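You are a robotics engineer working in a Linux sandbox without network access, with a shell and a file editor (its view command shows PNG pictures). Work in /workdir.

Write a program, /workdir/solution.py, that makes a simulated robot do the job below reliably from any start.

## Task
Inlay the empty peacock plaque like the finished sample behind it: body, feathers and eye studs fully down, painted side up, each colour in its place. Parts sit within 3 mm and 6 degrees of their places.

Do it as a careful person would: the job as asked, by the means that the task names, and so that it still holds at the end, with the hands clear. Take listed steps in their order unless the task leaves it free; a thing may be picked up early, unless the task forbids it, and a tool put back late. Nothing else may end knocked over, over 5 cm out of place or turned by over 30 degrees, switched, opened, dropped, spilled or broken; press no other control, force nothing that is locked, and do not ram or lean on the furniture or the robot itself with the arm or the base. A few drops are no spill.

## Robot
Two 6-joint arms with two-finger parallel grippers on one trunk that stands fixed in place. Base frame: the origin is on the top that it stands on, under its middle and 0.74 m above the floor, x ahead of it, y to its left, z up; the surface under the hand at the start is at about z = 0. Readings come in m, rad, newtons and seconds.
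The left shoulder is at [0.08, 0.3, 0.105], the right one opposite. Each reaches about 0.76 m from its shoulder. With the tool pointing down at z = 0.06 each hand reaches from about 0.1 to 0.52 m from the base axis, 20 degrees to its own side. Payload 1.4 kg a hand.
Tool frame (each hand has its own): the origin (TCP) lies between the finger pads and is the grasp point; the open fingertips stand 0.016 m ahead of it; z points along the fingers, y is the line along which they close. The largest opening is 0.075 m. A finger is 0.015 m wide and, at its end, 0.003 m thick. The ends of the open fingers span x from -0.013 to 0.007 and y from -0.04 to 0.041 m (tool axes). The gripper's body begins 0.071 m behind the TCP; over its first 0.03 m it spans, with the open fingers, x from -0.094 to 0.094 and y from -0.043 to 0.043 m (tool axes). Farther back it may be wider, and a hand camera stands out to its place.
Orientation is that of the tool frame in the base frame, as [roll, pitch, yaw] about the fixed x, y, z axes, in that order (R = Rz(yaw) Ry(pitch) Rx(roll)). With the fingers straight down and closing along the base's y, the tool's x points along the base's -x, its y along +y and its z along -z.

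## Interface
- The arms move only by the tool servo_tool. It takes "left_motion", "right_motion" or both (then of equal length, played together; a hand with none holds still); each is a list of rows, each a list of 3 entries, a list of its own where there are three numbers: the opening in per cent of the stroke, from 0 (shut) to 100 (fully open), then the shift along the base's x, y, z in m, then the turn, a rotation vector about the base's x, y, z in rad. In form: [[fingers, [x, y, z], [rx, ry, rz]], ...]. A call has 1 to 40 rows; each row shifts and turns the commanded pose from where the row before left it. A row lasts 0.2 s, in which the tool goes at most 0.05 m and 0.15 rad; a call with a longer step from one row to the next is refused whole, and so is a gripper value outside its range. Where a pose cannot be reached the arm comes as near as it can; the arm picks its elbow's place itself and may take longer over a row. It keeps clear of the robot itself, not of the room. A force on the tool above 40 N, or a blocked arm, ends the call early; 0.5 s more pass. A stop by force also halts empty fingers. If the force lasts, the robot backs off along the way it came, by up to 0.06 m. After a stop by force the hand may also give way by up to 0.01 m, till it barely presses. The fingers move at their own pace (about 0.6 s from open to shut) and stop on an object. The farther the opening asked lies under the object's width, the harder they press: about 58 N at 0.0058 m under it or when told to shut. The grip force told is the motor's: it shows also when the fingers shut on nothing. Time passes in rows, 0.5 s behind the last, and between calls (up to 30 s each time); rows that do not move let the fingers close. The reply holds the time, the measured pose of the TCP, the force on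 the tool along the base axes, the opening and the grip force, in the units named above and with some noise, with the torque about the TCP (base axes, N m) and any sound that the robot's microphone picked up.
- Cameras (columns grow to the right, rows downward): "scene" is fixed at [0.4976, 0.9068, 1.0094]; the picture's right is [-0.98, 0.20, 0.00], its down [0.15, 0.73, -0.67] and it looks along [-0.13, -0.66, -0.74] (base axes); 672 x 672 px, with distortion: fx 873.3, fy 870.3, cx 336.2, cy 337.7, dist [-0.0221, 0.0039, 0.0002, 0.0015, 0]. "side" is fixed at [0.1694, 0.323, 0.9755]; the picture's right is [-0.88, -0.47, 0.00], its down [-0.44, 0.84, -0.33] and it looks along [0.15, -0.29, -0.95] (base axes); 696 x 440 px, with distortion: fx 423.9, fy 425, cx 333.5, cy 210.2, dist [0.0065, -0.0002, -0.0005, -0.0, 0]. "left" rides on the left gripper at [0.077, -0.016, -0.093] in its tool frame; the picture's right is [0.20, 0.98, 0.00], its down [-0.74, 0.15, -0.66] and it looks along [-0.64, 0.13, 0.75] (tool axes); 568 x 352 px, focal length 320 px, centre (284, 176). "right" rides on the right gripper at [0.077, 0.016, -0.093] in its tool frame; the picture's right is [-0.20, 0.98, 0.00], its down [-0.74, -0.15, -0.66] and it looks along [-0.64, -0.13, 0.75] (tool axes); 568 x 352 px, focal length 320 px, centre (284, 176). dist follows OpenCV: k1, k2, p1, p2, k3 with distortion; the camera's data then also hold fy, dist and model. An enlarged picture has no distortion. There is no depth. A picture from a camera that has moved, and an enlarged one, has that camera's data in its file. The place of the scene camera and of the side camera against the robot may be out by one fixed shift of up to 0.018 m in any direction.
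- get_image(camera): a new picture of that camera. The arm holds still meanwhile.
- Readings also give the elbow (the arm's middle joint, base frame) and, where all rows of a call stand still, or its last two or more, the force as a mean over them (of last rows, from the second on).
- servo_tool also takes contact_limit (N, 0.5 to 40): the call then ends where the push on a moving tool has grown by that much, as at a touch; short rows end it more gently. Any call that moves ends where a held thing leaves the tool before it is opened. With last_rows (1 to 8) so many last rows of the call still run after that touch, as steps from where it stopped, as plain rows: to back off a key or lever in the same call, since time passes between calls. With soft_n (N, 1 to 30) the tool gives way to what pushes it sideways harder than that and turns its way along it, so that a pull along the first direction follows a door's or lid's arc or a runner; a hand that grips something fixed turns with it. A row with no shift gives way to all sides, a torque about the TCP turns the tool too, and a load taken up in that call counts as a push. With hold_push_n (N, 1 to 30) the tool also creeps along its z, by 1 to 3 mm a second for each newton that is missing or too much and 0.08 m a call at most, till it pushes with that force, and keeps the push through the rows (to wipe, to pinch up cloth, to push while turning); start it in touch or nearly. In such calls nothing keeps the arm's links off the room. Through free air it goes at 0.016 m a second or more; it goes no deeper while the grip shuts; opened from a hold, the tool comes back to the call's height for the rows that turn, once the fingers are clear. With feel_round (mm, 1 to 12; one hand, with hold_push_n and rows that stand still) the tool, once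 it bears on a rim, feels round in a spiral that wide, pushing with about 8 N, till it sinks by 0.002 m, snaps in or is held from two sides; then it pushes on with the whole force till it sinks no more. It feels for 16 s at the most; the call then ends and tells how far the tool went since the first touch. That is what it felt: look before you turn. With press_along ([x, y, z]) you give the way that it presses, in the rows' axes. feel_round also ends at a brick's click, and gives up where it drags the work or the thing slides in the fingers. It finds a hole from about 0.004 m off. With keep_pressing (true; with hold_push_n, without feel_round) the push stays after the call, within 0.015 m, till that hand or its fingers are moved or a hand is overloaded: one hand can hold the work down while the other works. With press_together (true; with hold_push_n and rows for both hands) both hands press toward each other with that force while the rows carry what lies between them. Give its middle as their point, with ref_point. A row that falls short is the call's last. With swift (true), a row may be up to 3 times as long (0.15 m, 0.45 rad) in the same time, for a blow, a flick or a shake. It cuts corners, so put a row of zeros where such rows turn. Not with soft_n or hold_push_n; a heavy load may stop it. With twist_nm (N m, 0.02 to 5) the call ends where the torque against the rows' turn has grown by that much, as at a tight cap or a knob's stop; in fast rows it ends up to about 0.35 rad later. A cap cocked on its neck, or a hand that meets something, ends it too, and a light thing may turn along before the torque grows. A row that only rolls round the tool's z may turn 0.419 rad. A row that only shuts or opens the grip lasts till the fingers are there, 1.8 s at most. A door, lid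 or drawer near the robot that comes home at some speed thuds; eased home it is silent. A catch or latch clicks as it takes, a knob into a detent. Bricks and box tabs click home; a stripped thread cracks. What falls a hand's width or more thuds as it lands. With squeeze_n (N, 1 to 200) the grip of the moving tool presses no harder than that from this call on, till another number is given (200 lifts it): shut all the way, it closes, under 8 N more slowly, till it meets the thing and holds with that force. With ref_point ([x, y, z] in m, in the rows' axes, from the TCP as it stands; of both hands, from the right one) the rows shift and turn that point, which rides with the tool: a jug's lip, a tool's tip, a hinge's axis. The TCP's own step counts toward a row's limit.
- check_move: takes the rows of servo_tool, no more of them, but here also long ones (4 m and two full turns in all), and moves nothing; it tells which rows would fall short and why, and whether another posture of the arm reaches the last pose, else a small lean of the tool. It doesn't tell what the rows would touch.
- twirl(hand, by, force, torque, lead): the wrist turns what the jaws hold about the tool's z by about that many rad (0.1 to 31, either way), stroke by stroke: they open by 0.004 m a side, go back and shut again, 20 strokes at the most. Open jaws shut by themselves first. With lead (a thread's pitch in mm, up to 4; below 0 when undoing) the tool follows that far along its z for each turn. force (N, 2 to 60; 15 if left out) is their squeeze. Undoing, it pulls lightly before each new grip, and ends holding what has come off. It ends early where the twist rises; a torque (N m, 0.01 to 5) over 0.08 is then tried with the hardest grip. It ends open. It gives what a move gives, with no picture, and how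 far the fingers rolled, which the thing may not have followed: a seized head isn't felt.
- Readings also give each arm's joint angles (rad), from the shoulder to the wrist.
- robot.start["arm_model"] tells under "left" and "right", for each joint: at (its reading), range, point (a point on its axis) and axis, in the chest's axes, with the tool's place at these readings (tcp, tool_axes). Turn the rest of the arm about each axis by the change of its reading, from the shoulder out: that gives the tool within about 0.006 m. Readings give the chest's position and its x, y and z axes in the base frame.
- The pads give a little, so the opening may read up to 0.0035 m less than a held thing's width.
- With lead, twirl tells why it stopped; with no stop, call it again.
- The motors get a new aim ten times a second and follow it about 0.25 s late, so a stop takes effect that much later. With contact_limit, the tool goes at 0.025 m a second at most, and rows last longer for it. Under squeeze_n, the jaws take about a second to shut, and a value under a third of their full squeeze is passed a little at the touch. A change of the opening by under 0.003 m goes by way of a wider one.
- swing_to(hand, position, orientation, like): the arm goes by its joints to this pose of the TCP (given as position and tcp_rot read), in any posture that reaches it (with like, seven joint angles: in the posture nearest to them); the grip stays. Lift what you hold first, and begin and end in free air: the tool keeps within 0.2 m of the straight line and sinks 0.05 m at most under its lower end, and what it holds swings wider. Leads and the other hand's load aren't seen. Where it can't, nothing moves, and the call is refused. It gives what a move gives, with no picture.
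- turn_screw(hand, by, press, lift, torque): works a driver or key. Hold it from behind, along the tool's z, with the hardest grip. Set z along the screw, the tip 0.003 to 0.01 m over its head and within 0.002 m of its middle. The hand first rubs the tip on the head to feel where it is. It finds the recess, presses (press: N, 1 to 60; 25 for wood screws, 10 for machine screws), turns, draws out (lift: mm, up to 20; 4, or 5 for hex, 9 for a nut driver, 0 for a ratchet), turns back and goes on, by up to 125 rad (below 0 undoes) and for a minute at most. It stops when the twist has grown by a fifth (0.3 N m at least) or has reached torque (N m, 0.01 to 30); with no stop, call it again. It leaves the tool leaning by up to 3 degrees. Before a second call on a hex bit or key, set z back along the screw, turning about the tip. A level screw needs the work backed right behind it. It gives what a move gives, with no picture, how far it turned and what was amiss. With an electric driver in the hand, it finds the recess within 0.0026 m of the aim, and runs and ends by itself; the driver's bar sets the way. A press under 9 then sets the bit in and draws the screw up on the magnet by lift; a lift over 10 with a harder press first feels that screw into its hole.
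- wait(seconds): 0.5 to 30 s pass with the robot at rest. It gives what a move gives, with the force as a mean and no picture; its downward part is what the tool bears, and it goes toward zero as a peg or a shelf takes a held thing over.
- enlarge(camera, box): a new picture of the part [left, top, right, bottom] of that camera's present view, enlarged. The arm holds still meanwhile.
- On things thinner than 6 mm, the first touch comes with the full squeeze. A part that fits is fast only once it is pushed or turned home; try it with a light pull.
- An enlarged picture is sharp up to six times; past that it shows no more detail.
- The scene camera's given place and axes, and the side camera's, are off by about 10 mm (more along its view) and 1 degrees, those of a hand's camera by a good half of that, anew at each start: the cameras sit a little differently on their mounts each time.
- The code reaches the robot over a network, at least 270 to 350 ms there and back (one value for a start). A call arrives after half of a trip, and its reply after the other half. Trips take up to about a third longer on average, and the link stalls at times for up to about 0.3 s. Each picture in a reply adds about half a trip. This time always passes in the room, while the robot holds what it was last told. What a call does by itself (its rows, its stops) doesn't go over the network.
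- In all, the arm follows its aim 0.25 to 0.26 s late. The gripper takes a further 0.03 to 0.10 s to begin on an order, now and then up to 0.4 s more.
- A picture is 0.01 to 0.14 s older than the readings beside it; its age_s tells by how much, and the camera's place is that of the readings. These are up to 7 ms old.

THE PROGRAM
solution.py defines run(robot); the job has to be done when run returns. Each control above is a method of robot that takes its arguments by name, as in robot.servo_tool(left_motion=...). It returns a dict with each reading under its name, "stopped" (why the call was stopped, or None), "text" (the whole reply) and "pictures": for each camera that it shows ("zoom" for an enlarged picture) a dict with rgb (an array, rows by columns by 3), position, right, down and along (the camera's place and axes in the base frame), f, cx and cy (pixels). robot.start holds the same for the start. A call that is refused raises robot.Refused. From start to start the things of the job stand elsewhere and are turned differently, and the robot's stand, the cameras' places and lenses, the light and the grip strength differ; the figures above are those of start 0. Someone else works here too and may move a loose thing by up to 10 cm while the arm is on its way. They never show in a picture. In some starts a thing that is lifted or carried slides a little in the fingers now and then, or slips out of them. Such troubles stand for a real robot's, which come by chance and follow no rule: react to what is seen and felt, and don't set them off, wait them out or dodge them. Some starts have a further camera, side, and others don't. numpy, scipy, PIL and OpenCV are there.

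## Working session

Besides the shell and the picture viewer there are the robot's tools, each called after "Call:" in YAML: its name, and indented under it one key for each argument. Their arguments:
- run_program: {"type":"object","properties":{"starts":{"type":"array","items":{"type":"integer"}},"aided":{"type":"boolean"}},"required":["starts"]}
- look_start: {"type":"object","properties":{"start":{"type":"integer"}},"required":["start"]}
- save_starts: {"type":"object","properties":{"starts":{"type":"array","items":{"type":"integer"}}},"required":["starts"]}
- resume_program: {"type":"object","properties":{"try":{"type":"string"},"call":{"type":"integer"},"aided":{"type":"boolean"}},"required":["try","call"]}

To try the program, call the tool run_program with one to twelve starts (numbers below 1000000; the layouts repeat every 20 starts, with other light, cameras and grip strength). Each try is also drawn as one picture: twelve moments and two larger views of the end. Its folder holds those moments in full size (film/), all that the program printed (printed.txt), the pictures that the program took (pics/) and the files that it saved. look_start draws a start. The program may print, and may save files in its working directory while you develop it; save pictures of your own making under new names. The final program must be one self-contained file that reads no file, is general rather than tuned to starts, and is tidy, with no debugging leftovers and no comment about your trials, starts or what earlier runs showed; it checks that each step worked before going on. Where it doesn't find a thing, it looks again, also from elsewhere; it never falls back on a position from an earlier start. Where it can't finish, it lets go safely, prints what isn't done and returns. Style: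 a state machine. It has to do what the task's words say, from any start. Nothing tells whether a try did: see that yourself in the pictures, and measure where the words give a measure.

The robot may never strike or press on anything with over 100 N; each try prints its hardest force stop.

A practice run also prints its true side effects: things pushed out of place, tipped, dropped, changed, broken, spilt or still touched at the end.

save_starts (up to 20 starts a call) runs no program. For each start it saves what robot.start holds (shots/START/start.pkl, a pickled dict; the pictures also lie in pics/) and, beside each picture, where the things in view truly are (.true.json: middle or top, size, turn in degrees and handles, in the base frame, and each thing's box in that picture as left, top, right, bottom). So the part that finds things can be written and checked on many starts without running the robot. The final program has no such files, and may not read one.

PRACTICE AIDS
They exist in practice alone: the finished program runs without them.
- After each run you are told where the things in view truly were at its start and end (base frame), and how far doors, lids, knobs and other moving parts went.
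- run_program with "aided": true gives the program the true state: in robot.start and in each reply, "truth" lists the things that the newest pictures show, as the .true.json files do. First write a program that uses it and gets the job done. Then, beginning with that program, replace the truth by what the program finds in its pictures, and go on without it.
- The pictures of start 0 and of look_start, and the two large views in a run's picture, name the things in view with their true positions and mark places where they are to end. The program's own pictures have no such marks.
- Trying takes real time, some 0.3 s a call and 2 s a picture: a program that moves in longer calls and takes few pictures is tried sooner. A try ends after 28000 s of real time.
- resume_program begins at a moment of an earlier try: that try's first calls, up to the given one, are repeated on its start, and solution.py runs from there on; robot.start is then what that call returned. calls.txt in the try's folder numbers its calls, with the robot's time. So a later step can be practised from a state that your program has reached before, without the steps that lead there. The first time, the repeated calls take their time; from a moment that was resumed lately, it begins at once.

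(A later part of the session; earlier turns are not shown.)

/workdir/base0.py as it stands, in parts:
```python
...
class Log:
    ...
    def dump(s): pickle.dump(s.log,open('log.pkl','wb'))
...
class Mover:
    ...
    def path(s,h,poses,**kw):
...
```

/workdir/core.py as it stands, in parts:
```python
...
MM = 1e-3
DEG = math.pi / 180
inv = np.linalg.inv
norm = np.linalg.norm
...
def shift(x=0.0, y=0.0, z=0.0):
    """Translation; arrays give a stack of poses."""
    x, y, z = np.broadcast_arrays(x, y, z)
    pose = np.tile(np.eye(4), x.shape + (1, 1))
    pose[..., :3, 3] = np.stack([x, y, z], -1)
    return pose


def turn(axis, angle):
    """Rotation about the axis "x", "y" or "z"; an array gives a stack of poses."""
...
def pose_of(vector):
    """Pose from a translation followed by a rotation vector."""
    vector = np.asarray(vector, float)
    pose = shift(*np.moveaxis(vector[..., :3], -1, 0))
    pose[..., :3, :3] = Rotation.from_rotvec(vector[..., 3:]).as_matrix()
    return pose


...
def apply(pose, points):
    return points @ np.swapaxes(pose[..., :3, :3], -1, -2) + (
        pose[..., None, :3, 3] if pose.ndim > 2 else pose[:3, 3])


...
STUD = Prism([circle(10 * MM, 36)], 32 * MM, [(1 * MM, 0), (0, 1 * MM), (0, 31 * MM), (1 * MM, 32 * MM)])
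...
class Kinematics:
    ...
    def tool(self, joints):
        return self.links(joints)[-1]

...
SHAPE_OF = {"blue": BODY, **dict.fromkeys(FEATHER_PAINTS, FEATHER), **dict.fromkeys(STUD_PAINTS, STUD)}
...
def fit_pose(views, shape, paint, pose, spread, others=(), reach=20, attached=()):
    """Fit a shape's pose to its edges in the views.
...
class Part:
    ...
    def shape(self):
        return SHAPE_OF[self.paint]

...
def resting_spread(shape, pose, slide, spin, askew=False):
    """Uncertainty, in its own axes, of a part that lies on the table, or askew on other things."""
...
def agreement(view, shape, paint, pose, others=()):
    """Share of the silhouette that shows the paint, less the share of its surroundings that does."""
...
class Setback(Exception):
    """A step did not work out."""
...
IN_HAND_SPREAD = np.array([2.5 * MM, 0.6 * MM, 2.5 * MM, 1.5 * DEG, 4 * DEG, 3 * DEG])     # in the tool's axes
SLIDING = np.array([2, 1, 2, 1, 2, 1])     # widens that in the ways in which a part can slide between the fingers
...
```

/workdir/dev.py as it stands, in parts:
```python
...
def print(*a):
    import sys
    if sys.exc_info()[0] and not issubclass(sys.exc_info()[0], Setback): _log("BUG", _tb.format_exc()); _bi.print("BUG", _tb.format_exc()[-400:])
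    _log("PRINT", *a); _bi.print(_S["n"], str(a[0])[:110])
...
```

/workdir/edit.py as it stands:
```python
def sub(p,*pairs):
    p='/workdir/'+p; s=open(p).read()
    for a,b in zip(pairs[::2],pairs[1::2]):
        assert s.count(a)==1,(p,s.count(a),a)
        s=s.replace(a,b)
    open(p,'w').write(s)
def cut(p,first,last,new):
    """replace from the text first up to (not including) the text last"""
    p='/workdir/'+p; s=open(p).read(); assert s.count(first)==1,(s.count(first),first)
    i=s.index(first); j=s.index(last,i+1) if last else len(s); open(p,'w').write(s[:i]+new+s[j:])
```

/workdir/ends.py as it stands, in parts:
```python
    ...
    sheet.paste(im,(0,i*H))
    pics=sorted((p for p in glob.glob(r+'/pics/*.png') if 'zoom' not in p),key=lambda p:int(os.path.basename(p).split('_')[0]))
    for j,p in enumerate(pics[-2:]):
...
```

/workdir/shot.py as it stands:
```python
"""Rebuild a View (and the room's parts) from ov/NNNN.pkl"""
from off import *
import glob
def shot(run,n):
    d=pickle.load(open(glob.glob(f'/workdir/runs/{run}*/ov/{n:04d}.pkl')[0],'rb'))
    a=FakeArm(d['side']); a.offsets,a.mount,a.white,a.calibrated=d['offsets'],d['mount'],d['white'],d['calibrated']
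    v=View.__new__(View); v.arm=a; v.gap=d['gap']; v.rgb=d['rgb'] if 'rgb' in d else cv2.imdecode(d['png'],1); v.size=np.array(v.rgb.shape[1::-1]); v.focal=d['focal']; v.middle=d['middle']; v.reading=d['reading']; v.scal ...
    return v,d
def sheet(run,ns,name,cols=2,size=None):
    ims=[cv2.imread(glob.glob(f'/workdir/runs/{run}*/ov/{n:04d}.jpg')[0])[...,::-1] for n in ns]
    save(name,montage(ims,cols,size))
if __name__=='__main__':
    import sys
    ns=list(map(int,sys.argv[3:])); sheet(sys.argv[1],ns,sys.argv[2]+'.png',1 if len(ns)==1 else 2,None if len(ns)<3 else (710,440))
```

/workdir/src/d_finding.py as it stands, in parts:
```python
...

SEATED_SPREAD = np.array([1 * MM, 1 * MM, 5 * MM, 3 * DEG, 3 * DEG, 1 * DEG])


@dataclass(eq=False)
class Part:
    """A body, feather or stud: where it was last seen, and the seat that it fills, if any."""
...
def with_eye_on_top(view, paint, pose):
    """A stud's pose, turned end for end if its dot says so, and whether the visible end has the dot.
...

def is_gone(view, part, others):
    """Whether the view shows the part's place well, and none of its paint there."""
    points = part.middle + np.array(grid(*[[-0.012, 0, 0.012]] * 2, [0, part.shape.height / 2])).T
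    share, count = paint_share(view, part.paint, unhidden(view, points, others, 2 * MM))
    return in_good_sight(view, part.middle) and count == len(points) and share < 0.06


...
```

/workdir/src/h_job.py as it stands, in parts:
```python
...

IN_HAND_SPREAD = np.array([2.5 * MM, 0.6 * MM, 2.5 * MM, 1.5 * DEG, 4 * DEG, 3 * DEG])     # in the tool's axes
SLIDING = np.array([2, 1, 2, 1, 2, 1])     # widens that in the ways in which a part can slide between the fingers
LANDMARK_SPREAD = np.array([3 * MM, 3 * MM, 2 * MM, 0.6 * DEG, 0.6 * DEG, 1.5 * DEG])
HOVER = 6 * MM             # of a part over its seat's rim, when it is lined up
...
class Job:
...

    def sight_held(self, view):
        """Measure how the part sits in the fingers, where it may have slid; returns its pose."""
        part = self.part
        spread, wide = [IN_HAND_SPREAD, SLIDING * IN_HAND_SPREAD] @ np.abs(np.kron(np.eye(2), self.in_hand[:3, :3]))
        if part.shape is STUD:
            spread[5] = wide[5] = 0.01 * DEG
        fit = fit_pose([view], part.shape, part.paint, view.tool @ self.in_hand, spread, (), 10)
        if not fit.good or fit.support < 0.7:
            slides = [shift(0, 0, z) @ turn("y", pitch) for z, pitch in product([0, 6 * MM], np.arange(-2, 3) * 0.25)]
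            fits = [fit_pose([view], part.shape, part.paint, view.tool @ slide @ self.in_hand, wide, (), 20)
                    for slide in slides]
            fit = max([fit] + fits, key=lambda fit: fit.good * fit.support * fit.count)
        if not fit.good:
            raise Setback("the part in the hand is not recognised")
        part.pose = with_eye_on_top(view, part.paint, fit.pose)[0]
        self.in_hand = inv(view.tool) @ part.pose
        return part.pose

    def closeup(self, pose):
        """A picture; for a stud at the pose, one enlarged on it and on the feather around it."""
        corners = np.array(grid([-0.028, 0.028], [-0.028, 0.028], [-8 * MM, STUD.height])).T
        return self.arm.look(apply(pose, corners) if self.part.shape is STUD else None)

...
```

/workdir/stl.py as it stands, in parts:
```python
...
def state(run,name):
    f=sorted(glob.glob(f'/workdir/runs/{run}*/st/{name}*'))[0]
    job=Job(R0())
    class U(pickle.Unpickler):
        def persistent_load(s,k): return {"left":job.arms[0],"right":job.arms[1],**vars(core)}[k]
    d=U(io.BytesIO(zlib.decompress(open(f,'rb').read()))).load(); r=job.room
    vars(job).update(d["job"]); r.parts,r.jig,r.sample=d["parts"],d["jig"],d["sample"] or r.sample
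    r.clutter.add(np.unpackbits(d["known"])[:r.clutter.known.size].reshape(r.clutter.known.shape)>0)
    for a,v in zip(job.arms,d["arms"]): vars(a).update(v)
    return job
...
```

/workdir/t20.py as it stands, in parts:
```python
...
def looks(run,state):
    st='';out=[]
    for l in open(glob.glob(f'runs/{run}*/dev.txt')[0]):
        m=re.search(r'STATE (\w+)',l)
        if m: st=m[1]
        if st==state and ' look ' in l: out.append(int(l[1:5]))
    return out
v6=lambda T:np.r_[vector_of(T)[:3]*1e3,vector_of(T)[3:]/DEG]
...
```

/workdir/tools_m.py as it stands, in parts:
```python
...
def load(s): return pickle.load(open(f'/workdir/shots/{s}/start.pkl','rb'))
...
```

```bash
cd /workdir && cat > t51.py <<'E'
"""old against new in-hand search, with priors that are off as after a slide"""
from t20 import *
import sys,time
from multiprocessing import Pool
base=pickle.load(open('held0.pkl','rb'))
base=[b for b in base if b[5]>.6]
def cands(v,shape,paint,in_hand):
    spread,wide=[IN_HAND_SPREAD,SLIDING*IN_HAND_SPREAD]@np.abs(np.kron(np.eye(2),in_hand[:3,:3]))
    if shape is STUD: spread[5]=wide[5]=.01*DEG
    fits=[fit_pose([v],shape,paint,v.tool@in_hand,spread,(),10)]
    slides=[shift(0,0,z)@turn('y',p) for z,p in product([0,6*MM],np.arange(-2,3)*.25)]
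    fits+=[fit_pose([v],shape,paint,v.tool@s@in_hand,wide,(),20) for s in slides]
    return fits
def err(shape,T,P):
    if shape is STUD:
        e=np.array([[0,0,0],[0,0,.032]]); return norm(apply(T,e)-apply(P,e),axis=1).max()*1e3
    return norm(apply(T,shape.corners)-apply(P,shape.corners),axis=1).max()*1e3
def one(i):
    run,n,paint=base[i][:3]; rng=np.random.default_rng(i)
    v,d=shot(run,n); shape=SHAPE_OF[paint]
    T=v.tool@d['in_hand']@pose_of(np.r_[base[i][6][:3]*1e-3,base[i][6][3:]*DEG])
    H=inv(v.tool)@T; out=[]
    for kind in (0,1,2):
        if kind==0: S=np.eye(4)
        else:
            k=(.4,1)[kind-1]
            S=shift(rng.uniform(-4,4)*k*MM,0,rng.uniform(0,8)*k*MM+.010)@turn('y',rng.uniform(-25,25)*k*DEG)@shift(0,0,-.010)
        fits=cands(v,shape,paint,inv(S)@H)
        out.append((run,n,paint,kind,[(f.good,f.support,f.count,agreement(v,shape,paint,f.pose),err(shape,T,f.pose)) for f in fits]))
    return out
if __name__=='__main__':
    idx=[i for i,b in enumerate(base) if SHAPE_OF[b[2]] is STUD or i%2==0]
    with Pool(2) as p: res=sum(p.map(one,idx,4),[])
    pickle.dump(res,open('held1.pkl','wb')); print(len(res))
E
time python3 t51.py
cat > t52.py <<'E'
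import pickle,numpy as np
res=pickle.load(open('held1.pkl','rb'))
def old(c):
    if c[0,0] and c[0,1]>=.7: return c[0]
    return c[(c[:,0]*c[:,1]*c[:,2]).argmax()]
def new(th,bonus,pw):
    def f(c):
        r=c[:,0]*c[:,1]*np.maximum(c[:,3],0)
        if r[0]>th: return c[0]
        r=r*c[:,2]**pw; r[0]*=bonus
        return c[r.argmax()]
    return f
for name,f in [('old',old)]+[(f'new{a}',new(*a)) for a in [(.55,1,0),(.55,1,1),(.65,1,1),(.65,1.1,1),(.65,1.2,1),(.75,1.1,1),(2,1.1,1),(2,1.2,1),(2,1.1,0)]]:
    row=[]
    for stud in (1,0):
        for kind in (0,1,2):
            p=np.array([f(np.array(r[4],float)) for r in res if r[3]==kind and (r[2] in('pink','orange','yellow'))==stud])
            row.append(f"{(p[:,0]==0).sum():2d}/{((p[:,0]>0)&(p[:,4]>2.5)).sum():3d}/{((p[:,0]>0)&(p[:,4]>6)).sum():3d} of {len(p)}")
    print(f'{name:20s}',' | '.join(row))
E
python3 t52.py
```

```text
861
old                   0/  3/  1 of 183 |  0/ 10/  0 of 183 |  0/ 60/  7 of 183 |  0/  1/  0 of 104 |  0/  1/  0 of 104 |  0/  4/  0 of 104
new(0.55, 1, 0)       0/  3/  0 of 183 |  0/  9/  0 of 183 |  0/ 36/  5 of 183 |  0/  1/  0 of 104 |  0/  1/  0 of 104 |  0/  4/  0 of 104
new(0.55, 1, 1)       0/  2/  0 of 183 |  0/  9/  0 of 183 |  0/ 51/  5 of 183 |  0/  1/  0 of 104 |  0/  1/  0 of 104 |  0/  4/  0 of 104
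new(0.65, 1, 1)       0/  1/  0 of 183 |  0/  9/  0 of 183 |  0/ 49/  3 of 183 |  0/  1/  0 of 104 |  0/  2/  0 of 104 |  0/  3/  0 of 104
new(0.65, 1.1, 1)     0/  1/  0 of 183 |  0/  9/  0 of 183 |  0/ 49/  3 of 183 |  0/  1/  0 of 104 |  0/  2/  0 of 104 |  0/  4/  0 of 104
new(0.65, 1.2, 1)     0/  1/  0 of 183 |  0/  9/  0 of 183 |  0/ 49/  3 of 183 |  0/  1/  0 of 104 |  0/  2/  0 of 104 |  0/  4/  0 of 104
new(0.75, 1.1, 1)     0/  8/  0 of 183 |  0/ 14/  0 of 183 |  0/ 38/  0 of 183 |  0/  2/  0 of 104 |  0/  3/  0 of 104 |  0/  4/  0 of 104
new(2, 1.1, 1)        0/ 18/  0 of 183 |  0/ 18/  0 of 183 |  0/ 39/  0 of 183 |  0/  2/  0 of 104 |  0/  3/  0 of 104 |  0/  4/  0 of 104
new(2, 1.2, 1)        0/  6/  0 of 183 |  0/ 12/  0 of 183 |  0/ 38/  0 of 183 |  0/  2/  0 of 104 |  0/  2/  0 of 104 |  0/  4/  0 of 104
new(2, 1.1, 0)        0/  6/  0 of 183 |  0/ 11/  0 of 183 |  0/ 21/  0 of 183 |  0/  1/  0 of 104 |  0/  2/  0 of 104 |  0/  4/  0 of 104
real	2m31.481s
user	4m53.182s
sys	0m1.741s
```

```bash
cd /workdir && cat >> t52.py <<'E'
print()
def oracle(c):
    return c[np.where(c[:,0]>0,c[:,4],99).argmin()]
def new2(th,bonus,ps):
    def f(c):
        r=c[:,0]*c[:,1]**ps*np.maximum(c[:,3],0)
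        if c[0,0] and c[0,1]*c[0,3]>th: return c[0]
        r[0]*=bonus
        return c[r.argmax()]
    return f
for name,f in [('oracle',oracle)]+[(f'new2{a}',new2(*a)) for a in [(.7,1.1,1),(.75,1.1,1),(.75,1.15,1),(.8,1.15,1),(2,1.15,1),(2,1.2,1),(2,1.1,.5),(.75,1.1,.5),(2,1.3,2)]]:
    row=[]
    for stud in (1,0):
        for kind in (0,1,2):
            p=np.array([f(np.array(r[4],float)) for r in res if r[3]==kind and (r[2] in('pink','orange','yellow'))==stud])
            row.append(f"{(p[:,0]==0).sum():2d}/{((p[:,0]>0)&(p[:,4]>2.5)).sum():3d}/{((p[:,0]>0)&(p[:,4]>6)).sum():3d} of {len(p)}")
    print(f'{name:20s}',' | '.join(row))
np.set_printoptions(precision=2,suppress=True,linewidth=200)
f=new2(2,1.15,1);k=0
for r in res:
    c=np.array(r[4],float)
    if r[2] in('pink','orange','yellow') and f(c)[4]>3 and k<8: k+=1; print(r[:4],'first',c[0,1:],'took',f(c)[1:],'best',oracle(c)[1:])
for stud in (1,0):
    a=np.array([r[4][0][1]*r[4][0][3] for r in res if r[3]==0 and (r[2] in('pink','orange','yellow'))==stud]); print(np.percentile(a,[0,2,10,25,50,90]))
E
python3 t52.py | tail -21
```

```text
oracle                0/  0/  0 of 183 |  0/  0/  0 of 183 |  0/  2/  0 of 183 |  0/  1/  0 of 104 |  0/  1/  0 of 104 |  0/  1/  0 of 104
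new2(0.7, 1.1, 1)     0/  3/  0 of 183 |  0/ 10/  0 of 183 |  0/ 29/  1 of 183 |  0/  1/  0 of 104 |  0/  2/  0 of 104 |  0/  4/  0 of 104
new2(0.75, 1.1, 1)    0/  5/  0 of 183 |  0/ 11/  0 of 183 |  0/ 21/  0 of 183 |  0/  1/  0 of 104 |  0/  2/  0 of 104 |  0/  4/  0 of 104
new2(0.75, 1.15, 1)   0/  3/  0 of 183 |  0/  9/  0 of 183 |  0/ 23/  1 of 183 |  0/  1/  0 of 104 |  0/  1/  0 of 104 |  0/  4/  0 of 104
new2(0.8, 1.15, 1)    0/  3/  0 of 183 |  0/  7/  0 of 183 |  0/ 22/  1 of 183 |  0/  1/  0 of 104 |  0/  1/  0 of 104 |  0/  4/  0 of 104
new2(2, 1.15, 1)      0/  3/  0 of 183 |  0/  7/  0 of 183 |  0/ 22/  1 of 183 |  0/  1/  0 of 104 |  0/  1/  0 of 104 |  0/  4/  0 of 104
new2(2, 1.2, 1)       0/  2/  0 of 183 |  0/  8/  0 of 183 |  0/ 32/  4 of 183 |  0/  1/  0 of 104 |  0/  1/  0 of 104 |  0/  4/  0 of 104
new2(2, 1.1, 0.5)     0/  2/  0 of 183 |  0/  9/  0 of 183 |  0/ 34/  4 of 183 |  0/  1/  0 of 104 |  0/  1/  0 of 104 |  0/  4/  0 of 104
new2(0.75, 1.1, 0.5)  0/  2/  0 of 183 |  0/  9/  0 of 183 |  0/ 34/  4 of 183 |  0/  1/  0 of 104 |  0/  1/  0 of 104 |  0/  4/  0 of 104
new2(2, 1.3, 2)       0/  3/  0 of 183 |  0/  7/  0 of 183 |  0/ 24/  0 of 183 |  0/  1/  0 of 104 |  0/  1/  0 of 104 |  0/  4/  0 of 104
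('024_start140', 281, 'pink', 1) first [ 0.82 36.    0.85  3.  ] took [ 0.96 44.    0.84  4.27] best [ 0.82 37.    0.85  0.25]
('024_start140', 285, 'pink', 2) first [ 0.31 16.    0.76  5.16] took [ 0.93 42.    0.84  4.59] best [ 0.91 40.    0.85  0.03]
('024_start140', 378, 'pink', 1) first [ 0.93 43.    0.86  3.79] took [ 0.93 43.    0.86  3.79] best [ 1.   46.    0.86  0.05]
('024_start144', 289, 'orange', 2) first [ 0.3  17.    0.13 10.4 ] took [ 0.9  38.    0.8   4.05] best [ 0.9  37.    0.8   0.19]
('024_start144', 378, 'yellow', 2) first [ 0.52 32.    0.75 17.14] took [ 1.   47.    0.84  4.32] best [ 1.   44.    0.84  0.07]
('024_start147', 364, 'orange', 1) first [ 0.64 27.    0.69  3.3 ] took [ 0.79 31.    0.77  5.85] best [ 0.58 25.    0.68  2.3 ]
('024_start182', 289, 'pink', 2) first [ 0.34 17.    0.8   7.81] took [ 0.96 46.    0.87  4.89] best [ 0.89 41.    0.88  0.01]
('025_start228', 422, 'orange', 2) first [ 0.89 34.    0.8   5.62] took [ 0.89 34.    0.8   5.62] best [ 0.71 32.    0.74  4.9 ]
[0.49 0.59 0.72 0.78 0.83 0.87]
[0.53 0.56 0.66 0.71 0.75 0.81]
```

```bash
cd /workdir && python3 - <<'E'
from edit import sub,cut
cut('src/h_job.py','    def sight_held(self, view):','    def closeup(self, pose):','''    def sight_held(self, view):
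        """Measure how the part sits in the fingers, where it may have slid; returns its pose."""
        part = self.part
        pose = fit_in_hand(view, part, self.in_hand)
        if pose is None:
            raise Setback("the part in the hand is not recognised")
        part.pose = with_eye_on_top(view, part.paint, pose)[0]
        self.in_hand = inv(view.tool) @ part.pose
        return part.pose

''')
sub('src/h_job.py','''IN_HAND_SPREAD = np.array([2.5 * MM, 0.6 * MM, 2.5 * MM, 1.5 * DEG, 4 * DEG, 3 * DEG])     # in the tool's axes
SLIDING = np.array([2, 1, 2, 1, 2, 1])     # widens that in the ways in which a part can slide between the fingers
''','')
sub('src/d_finding.py','''SEATED_SPREAD = np.array([1 * MM, 1 * MM, 5 * MM, 3 * DEG, 3 * DEG, 1 * DEG])
''','''SEATED_SPREAD = np.array([1 * MM, 1 * MM, 5 * MM, 3 * DEG, 3 * DEG, 1 * DEG])
IN_HAND_SPREAD = np.array([2.5 * MM, 0.6 * MM, 2.5 * MM, 1.5 * DEG, 4 * DEG, 3 * DEG])     # in the tool's axes
SLIDING = np.array([2, 1, 2, 1, 2, 1])     # widens that in the ways in which a part can slide between the fingers
SLIDES = [shift(0, 0, z) @ turn("y", pitch) for z, pitch in product([0, 6 * MM], np.arange(-2, 3) * 0.25)]
''','''def is_gone(view, part, others):''','''def fit_in_hand(view, part, in_hand):
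    """The pose of a held part, which may have slid from its last place in the tool's frame; or None."""
    def rated(guess, spread, reach):
        spread = spread @ np.abs(np.kron(np.eye(2), in_hand[:3, :3]))
        if part.shape is STUD:
            spread[5] = 0.01 * DEG
        fit = fit_pose([view], part.shape, part.paint, view.tool @ guess, spread, (), reach)
        return fit.good and fit.support * agreement(view, part.shape, part.paint, fit.pose), fit.pose

    rating, pose = rated(in_hand, IN_HAND_SPREAD, 10)
    if rating < 0.72:
        slid = [rated(slide @ in_hand, SLIDING * IN_HAND_SPREAD, 20) for slide in SLIDES]
        rating, pose = max([(1.15 * rating, pose)] + slid, key=lambda pair: pair[0])
    return pose if rating > 0.3 else None


def is_gone(view, part, others):''')
E
python3 build.py && cat > t53.py <<'E'
from t20 import *
for n in (446,451,454,463,471):
    v,d=shot('028_start305',n)
    p=fit_in_hand(v,Part(d['paint'],None),d['in_hand']); print(n,v6(inv(v.tool)@p),v6(d['in_hand']))
E
python3 t53.py
python3 - <<'E'
import re
for s in (302,305,309,303,304):
    rows=[l.split() for l in open(f'/workdir/runs/027_start{s}/calls.txt')]
    seq=''.join({'servo_tool':'s','get_image':'I','enlarge':'Z','check_move':'c'}[r[3]] for r in rows)
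    print(s); print(' '.join(f'{i+1}:{seq[i:i+20]}' for i in range(60,len(seq),20)))
E
```

```text
446 [ -4.23  -0.02  33.43 -22.12 168.74  -1.72] [ -5.05   0.    34.55 -22.14 169.    -1.9 ]
451 [ -6.78  -1.11  34.69 -21.98 166.06   0.3 ] [ -4.23  -0.02  33.43 -22.12 168.74  -1.72]
454 [ -5.08  -0.15  34.82 -22.61 168.77  -2.  ] [-16.19  -0.88  24.38 -19.07 136.7   -3.59]
463 [ -5.12  -0.22  34.88 -22.13 168.82  -1.69] [-15.79  -1.76  23.94 -19.18 135.72  -3.02]
471 [ -5.24  -0.19  34.94 -22.68 168.67  -1.96] [-15.78  -1.66  24.13 -19.17 136.22  -3.19]
302
61:IssIssssIsssssIsssss 81:sIsIsssIssssssIsssIs 101:sssssIssIsssIssssssI 121:sssssssIsIsssssIssss 141:ssssIsssIssssssssIsI 161:csssIssscsIcsIcssssI 181:ssssssIsIsssssssIcsI 201:cssssssssssssIcsIcss 221:ssIsssssIssIssssssIs 241:sIssssIssssssIssssss 261:sIsssIsssssIssIsssss 281:sssIssIssssZssssssZs 301:ssssssIssssZsssssssZ 321:sZssssssZssIssssZsss 341:ssZsssssssIssssZssss 361:ssZsssZssssssZssIsss 381:sZssssssZsZsssssssss 401:sZsIssssZsssssZsssZs 421:sssssZsIcsssssZsssss 441:ZssssZssssssZsIssssZ 461:sssssZssZssssssZsIsI 481:s
305
61:sIsssssIssssssssssss 81:IsIssssIssssssIsssss 101:sssIssIsssIssssIsIss 121:ssIssssssIsssssssssI 141:sIssssIsssssIsIsssss 161:ssssIsIcsssIssssssIs 181:sssssssIcsIcsssIssss 201:ssIsssssssIsIssssIss 221:sssssIssssssIssssIss 241:ssssIssssssssIssIsIs 261:sssZssssssZsssssssIs 281:ssZssssssZssZsssssss 301:ZssIsIssssZssssssZss 321:sssssIssssZssssssZss 341:ssZssssssssZssIsssZs 361:ssssZsssssssIsssZsss 381:sssZsssssssssZssIsss 401:ZsssssZsssssssIssssZ 421:ssssssZsssssssZssIss 441:ssZsssssZsssZssssssZ 461:sIsssssZssssssZsZsss 481:sssZsIsIs
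309
61:sssssIssssssssssIssI 81:sssIssssssIsssssssIs 101:IssssIssssssIsIsssss 121:ssIsIsssssIsssssssIs 141:IssssssssIsIsssssIss 161:sssssIssssssssssIssI 181:cssssIsssssIsssssssI 201:ssssIsssssIsssssssIc 221:sIcsssssssssssIcsIcs 241:ssIssssssIssssssssss 261:sIcsIcsssscssIsIcsss 281:ZsssssZsZsssssssZsIs 301:ssZssssssZsZssssssss 321:sZssIssssZssssssZsss 341:ssssIsssZsssssZsssss 361:ssZssIssssZsssssZsss 381:ssssIssssZssssssZsss 401:sssssZssIsssZssssssZ 421:ssZsZsssZssssssssZsI 441:ssssZsssssZsZsssssss 461:ZsIsIsIs
303
61:sssIssssssIssssssIss 81:sIssssssIssIssssssIs 101:IsssIsssssIsIssssssI 121:ssIssssIsssssIssssss 141:sIsIssssIsssssIssIss 161:ssssssIsIsssIsssssIs 181:sIsssssssIsIsssIssss 201:sIssssssIssssIssssss 221:IsIsssssssIcsIcsssIs 241:ssssIssssssssIsIsssI 261:sssssIssssssssIssIss 281:ssZssssssZsssssssIss 301:sZsssssZsZsssssssZss 321:IsssZsssssZsssssssIs 341:ssZsssssZssZssssssss 361:ZssIssssZsssssZsssss 381:ssIsssZssssssZssssss 401:sssZssIssssZssssssZs 421:sZssssssssssZsIsssZs 441:sssssZsZssssssZsIcss 461:sZssssssZsZssssssZsI 481:sIs
304
61:IssssIssssssIssssIss 81:ssssssssssssssssIsss 101:sIsssssIssssIsssssss 121:sssssIssIssssIssssss 141:IsssssssssIsIssssIss 161:sssIsIsssssssssIsIss 181:ssIssssssIssIssssssI 201:sIsssIsssssssIssIsss 221:ssssIsIsssIsssssssIs 241:ssIsssssssIcsIcssssI 261:ssssssIsssssssssIsIs 281:sssZsssssZsssZssssss 301:ZssIsssZssssssZsssss 321:ssIsssZssssssZssZsss 341:ssssssZssIssssZsssss 361:sZsssssssIssssZsssss 381:sZssssZssssssZssIsss 401:ZssssssZsssssssIssss 421:ZssssssZssZssssssZss 441:IssssZssssssssZsssss 461:ssIssssZssssssZsssss 481:sZssIsIsssZssssssZsZ 501:sssssssZsIsIs
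```

```bash
cd /workdir && cat > pv.py <<'E'
"""pv.py name run:call ... : pictures of a final-build run by call number"""
import sys,glob,os,cv2,numpy as np
ims=[]
for a in sys.argv[2:]:
    run,call=a.split(':'); d=glob.glob(f'runs/{run}*')[0]
    calls=[int(l.split()[0]) for l in open(d+'/calls.txt') if l.split()[3] in('get_image','enlarge')]
    pics=sorted(glob.glob(d+'/pics/*.png'),key=lambda p:int(os.path.basename(p).split('_')[0]))
    pics=pics[len(pics)-len(calls):]
    i=int(np.abs(np.array(calls)-int(call)).argmin())
    im=cv2.resize(cv2.imread(pics[i]),(568,352)); cv2.putText(im,f'{run} {calls[i]}',(4,16),0,.55,(0,255,255),1); ims.append(im)
while len(ims)%3: ims.append(0*ims[0])
cv2.imwrite(f'viz/{sys.argv[1]}.png',np.vstack([np.hstack(ims[i:i+3]) for i in range(0,len(ims),3)]))
E
python3 pv.py g302a 027_start302:160 027_start302:165 027_start302:171 027_start302:174 027_start302:180 027_start302:187 027_start305:107 027_start305:111 027_start305:116 027_start305:118 027_start305:123 027_start305:130; sed -n 158,182p runs/027_start302/calls.txt | tr '\n' ';'; echo; sed -n 105,124p runs/027_start305/calls.txt | tr '\n' ';'
```

```text
158 398.0 s get_image;159 400.6 s servo_tool;160 401.0 s get_image;161 403.6 s check_move;162 406.5 s servo_tool;163 408.4 s servo_tool;164 410.7 s servo_tool;165 411.0 s get_image;166 414.8 s servo_tool;167 416.9 s servo_tool;168 419.0 s servo_tool;169 419.7 s check_move;170 421.8 s servo_tool;171 422.2 s get_image;172 424.2 s check_move;173 426.1 s servo_tool;174 426.5 s get_image;175 428.9 s check_move;176 431.6 s servo_tool;177 434.1 s servo_tool;178 436.0 s servo_tool;179 438.2 s servo_tool;180 438.6 s get_image;181 441.4 s servo_tool;182 443.5 s servo_tool;
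105 279.5 s servo_tool;106 282.9 s servo_tool;107 283.3 s get_image;108 288.5 s servo_tool;109 290.4 s servo_tool;110 292.7 s servo_tool;111 293.1 s get_image;112 296.9 s servo_tool;113 299.0 s servo_tool;114 301.1 s servo_tool;115 304.4 s servo_tool;116 304.7 s get_image;117 309.4 s servo_tool;118 309.8 s get_image;119 314.1 s servo_tool;120 316.6 s servo_tool;121 318.4 s servo_tool;122 320.7 s servo_tool;123 321.1 s get_image;124 323.8 s servo_tool;
```

View /workdir/viz/g302a.png

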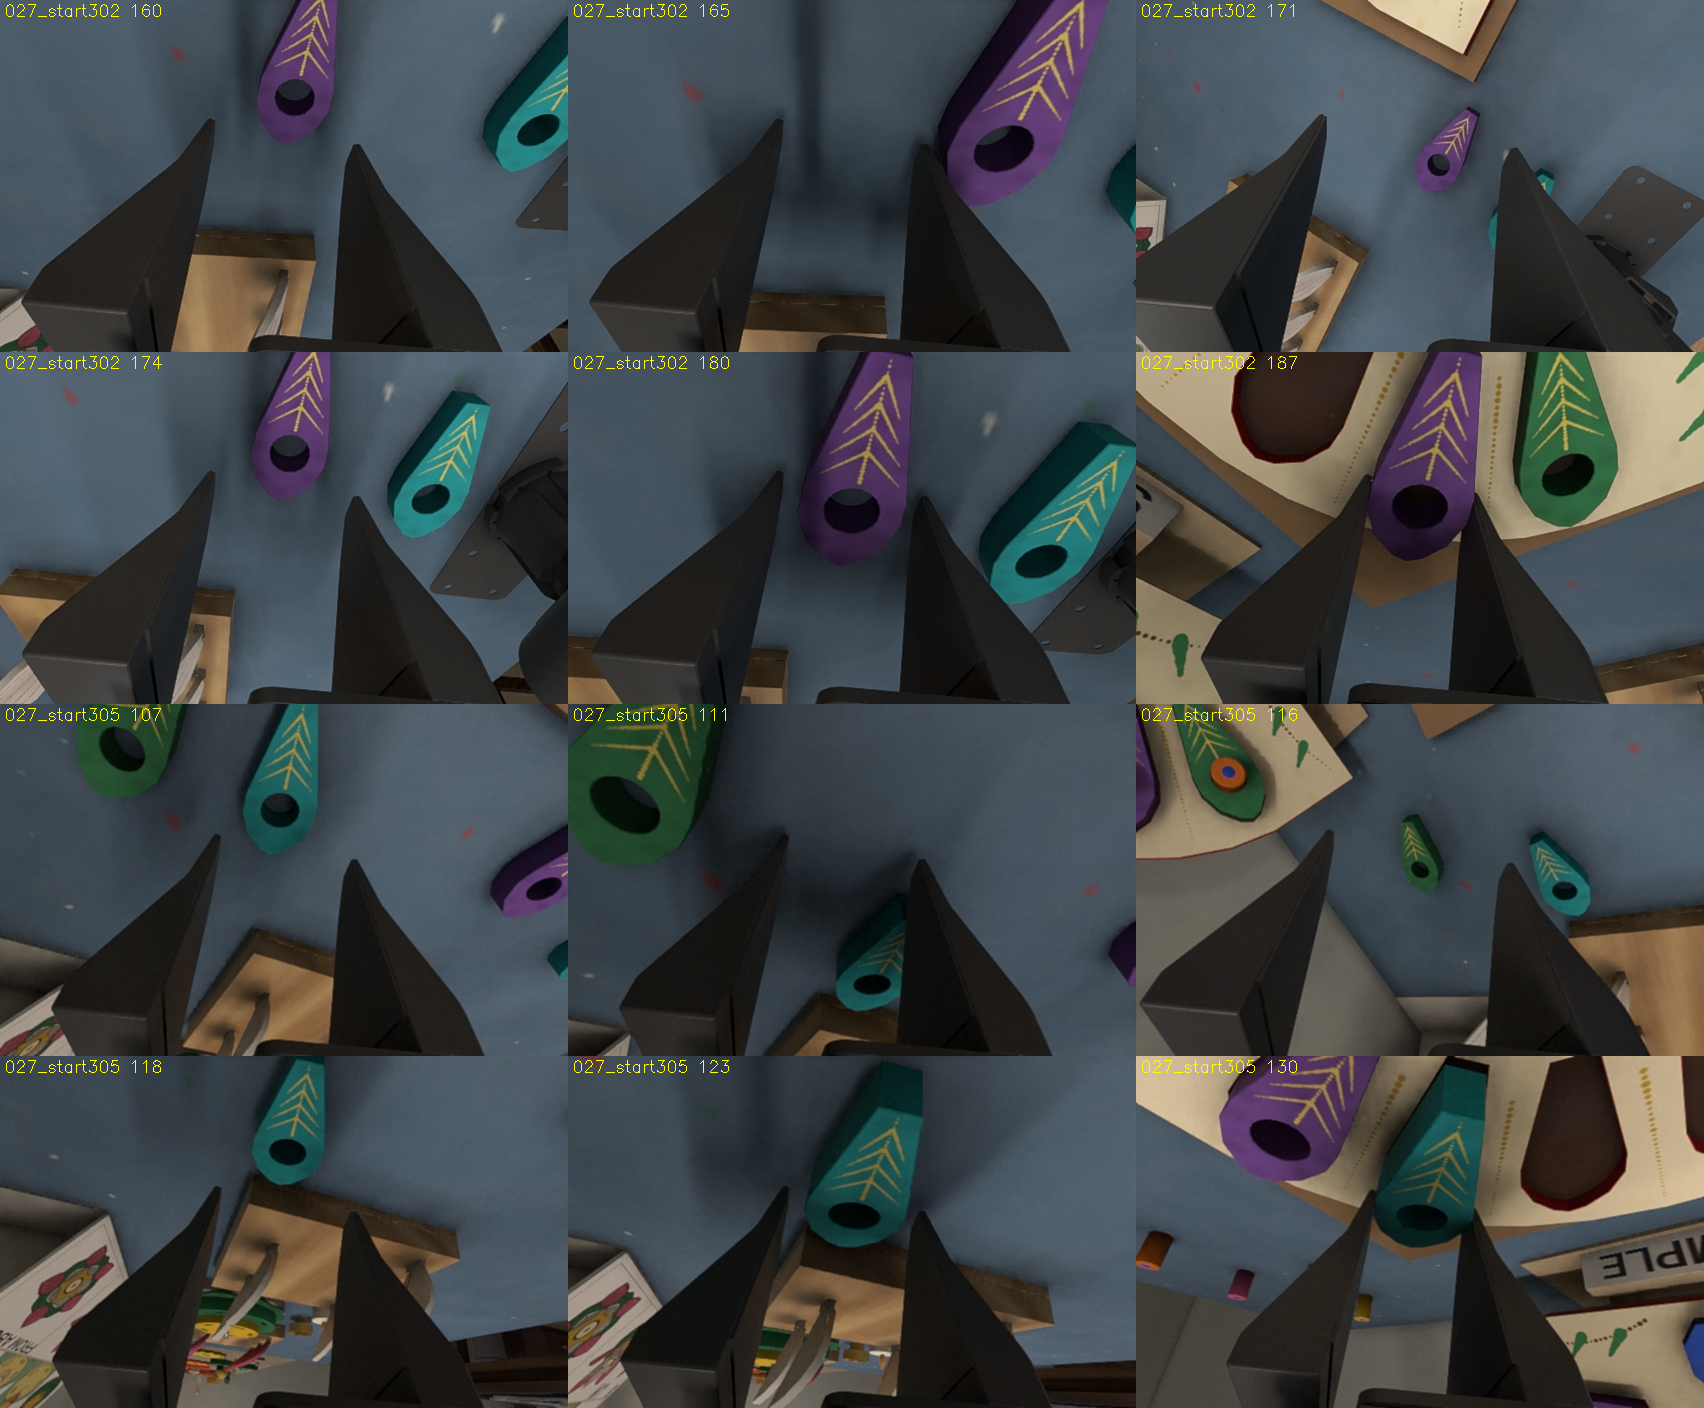

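```bash
cd /workdir && python3 pv.py g309a 027_start309:265 027_start309:274 027_start309:276 027_start303:97 027_start303:100 027_start303:105 027_start303:111 027_start303:113 027_start303:120 027_start304:78 027_start304:97 027_start304:102; sed -n 262,282p runs/027_start309/calls.txt | tr '\n' ';'; echo; sed -n 72,103p runs/027_start304/calls.txt | tr '\n' ';'; echo; grep "APPROACH" runs/028_start309/dev.txt | sed -n 9,14p | cut -c1-200; grep "APPROACH" runs/028_start304/dev.txt | sed -n 1,3p | cut -c1-200
```

```text
262 627.6 s get_image;263 630.2 s check_move;264 633.4 s servo_tool;265 633.8 s get_image;266 635.8 s check_move;267 638.5 s servo_tool;268 640.2 s servo_tool;269 642.4 s servo_tool;270 644.6 s servo_tool;271 645.3 s check_move;272 648.6 s servo_tool;273 650.2 s servo_tool;274 650.7 s get_image;275 657.3 s servo_tool;276 657.7 s get_image;277 659.9 s check_move;278 662.6 s servo_tool;279 664.3 s servo_tool;280 666.5 s servo_tool;281 666.9 s enlarge;282 669.3 s servo_tool;
72 210.9 s servo_tool;73 211.3 s get_image;74 215.0 s servo_tool;75 217.4 s servo_tool;76 219.9 s servo_tool;77 222.5 s servo_tool;78 223.0 s get_image;79 225.8 s servo_tool;80 228.3 s servo_tool;81 230.8 s servo_tool;82 233.4 s servo_tool;83 235.0 s servo_tool;84 237.7 s servo_tool;85 240.8 s servo_tool;86 242.9 s servo_tool;87 244.3 s servo_tool;88 246.6 s servo_tool;89 255.3 s servo_tool;90 259.6 s servo_tool;91 262.1 s servo_tool;92 264.2 s servo_tool;93 265.8 s servo_tool;94 267.5 s servo_tool;95 269.6 s servo_tool;96 271.0 s servo_tool;97 271.4 s get_image;98 275.9 s servo_tool;99 278.4 s servo_tool;100 280.4 s servo_tool;101 282.8 s servo_tool;102 283.2 s get_image;103 285.5 s servo_tool;
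[ 239  576.9  566] STATE APPROACH feather 5 teal at [199.9 380.2  -2.5  -0.2  -0.7 118.6] seat left tilt 0 cost 1.2 goal [380.3  44.9  20.    0.    0.  -47.9]
[ 263  628.1  624] STATE APPROACH stud 1 orange at [ 125.7 -179.7    0.6    0.2    0.1    0. ] seat left tilt 10 cost 2.5 goal [324.4 240.1  20.    0.    0.  -40.1]
[ 287  679.4  676] STATE APPROACH stud 2 yellow at [ 255.6 -150.    -0.3   -0.1    0.    -0. ] seat left tilt 10 cost 2.2 goal [380.1 212.3  20.    0.    0.  -11.7]
[ 311  733.7  731] STATE APPROACH stud 3 pink at [ 423.8 -290.1   -0.1   -0.1   -0.1    0. ] stage right tilt 0 cost 4.6 goal [180.  65.   0.   0.   0.  75.]
[ 330  779.7  767] STATE APPROACH stud 3 pink at [180.  65.   0.   0.   0.  75.] seat left tilt 0 cost 1.6 goal [412.9 159.8  20.    0.    0.  106.4]
[ 354  835.5  817] STATE APPROACH stud 4 yellow at [ 498.3 -294.3   -2.8   -0.2   -0.1   -0. ] stage right tilt 0 cost 4.7 goal [180.  65.   0.   0.   0.  -0.]
[  54  148.4  160] STATE APPROACH the body blue at [442.8 -73.9   1.4  -0.    0.3 129. ] seat right tilt 20 cost 3.9 goal [280.9 185.4  20.    0.    0.    1.7]
[  93  248.9  256] STATE APPROACH feather 6 purple at [264.3 431.4  -0.4   0.1   0.2  54.8] seat left tilt 0 cost 0.0 goal [331.9  75.4  20.    0.    0.  -78.3]
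[ 117  308.8  311] STATE APPROACH feather 1 green at [182.5 -83.9  -2.6  -0.4   0.  -67.3] seat left tilt 0 cost 0.1 goal [325.2 298.3  20.    0.    0.   81.7]
```

View /workdir/viz/g309a.png

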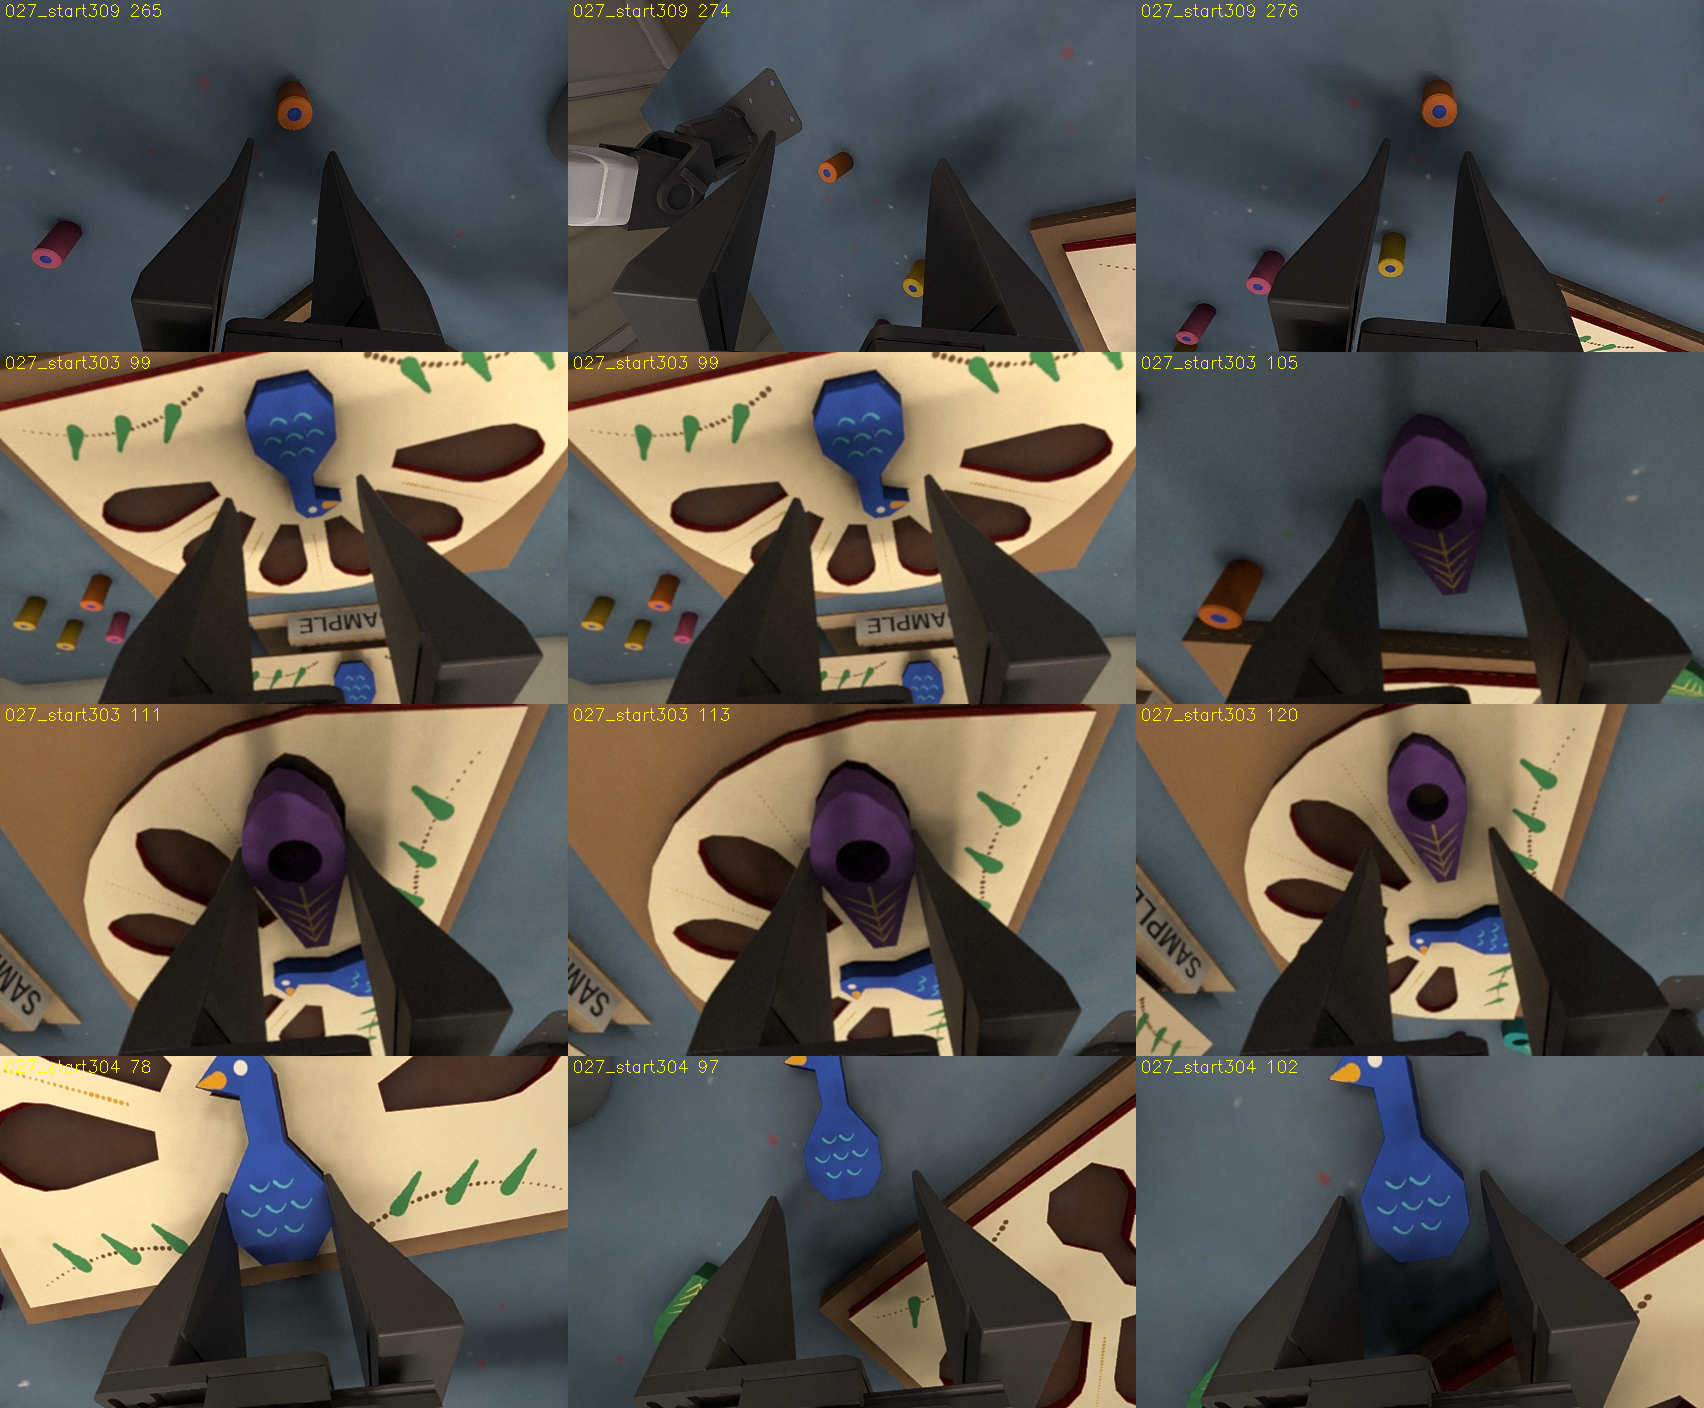

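```bash
cd /workdir && cat > t54.py <<'E'
from t20 import *
from multiprocessing import Pool
runs=[r[5:] for g in ('024','025','026','028') for r in sorted(glob.glob(f'runs/{g}*'))]
def one(run):
    out=[]
    for n in looks(run,'GRIP'):
        v,d=shot(run,n)
        me=[p for p in d['parts'] if p[3]][0]; shape=SHAPE_OF[me[0]]
        f=fit_pose([v],shape,me[0],me[1],resting_spread(shape,me[1],4*MM,5*DEG),[],10)
        out.append((run,n,me[0],f.good,round(f.support,2),f.count,round(agreement(v,shape,me[0],me[1]),2)))
    return out
if __name__=='__main__':
    with Pool(2) as p: res=sum(p.map(one,runs),[])
    print(len(res),np.percentile([r[6] for r in res],[0,1,5,50]))
    for r in res:
        if not r[3] or r[6]<.4: print(r)
E
python3 t54.py
```

```text
392 [0.   0.39 0.51 0.77]
('024_start144', 277, 'orange', False, 0.49, 42, 0.43)
('025_start228', 415, 'orange', False, 0.45, 37, 0.36)
('025_start233', 266, 'orange', False, 0.45, 39, 0.63)
('025_start233', 453, 'pink', True, 0.92, 80, 0.37)
('025_start235', 91, 'purple', True, 0.8, 160, 0.33)
('025_start235', 136, 'green', True, 0.85, 169, 0.39)
('028_start303', 67, 'blue', False, 0.0, 0, 0.0)
('028_start304', 247, 'orange', False, 0.5, 43, 0.41)
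('028_start307', 324, 'orange', False, 0.54, 45, 0.58)
```

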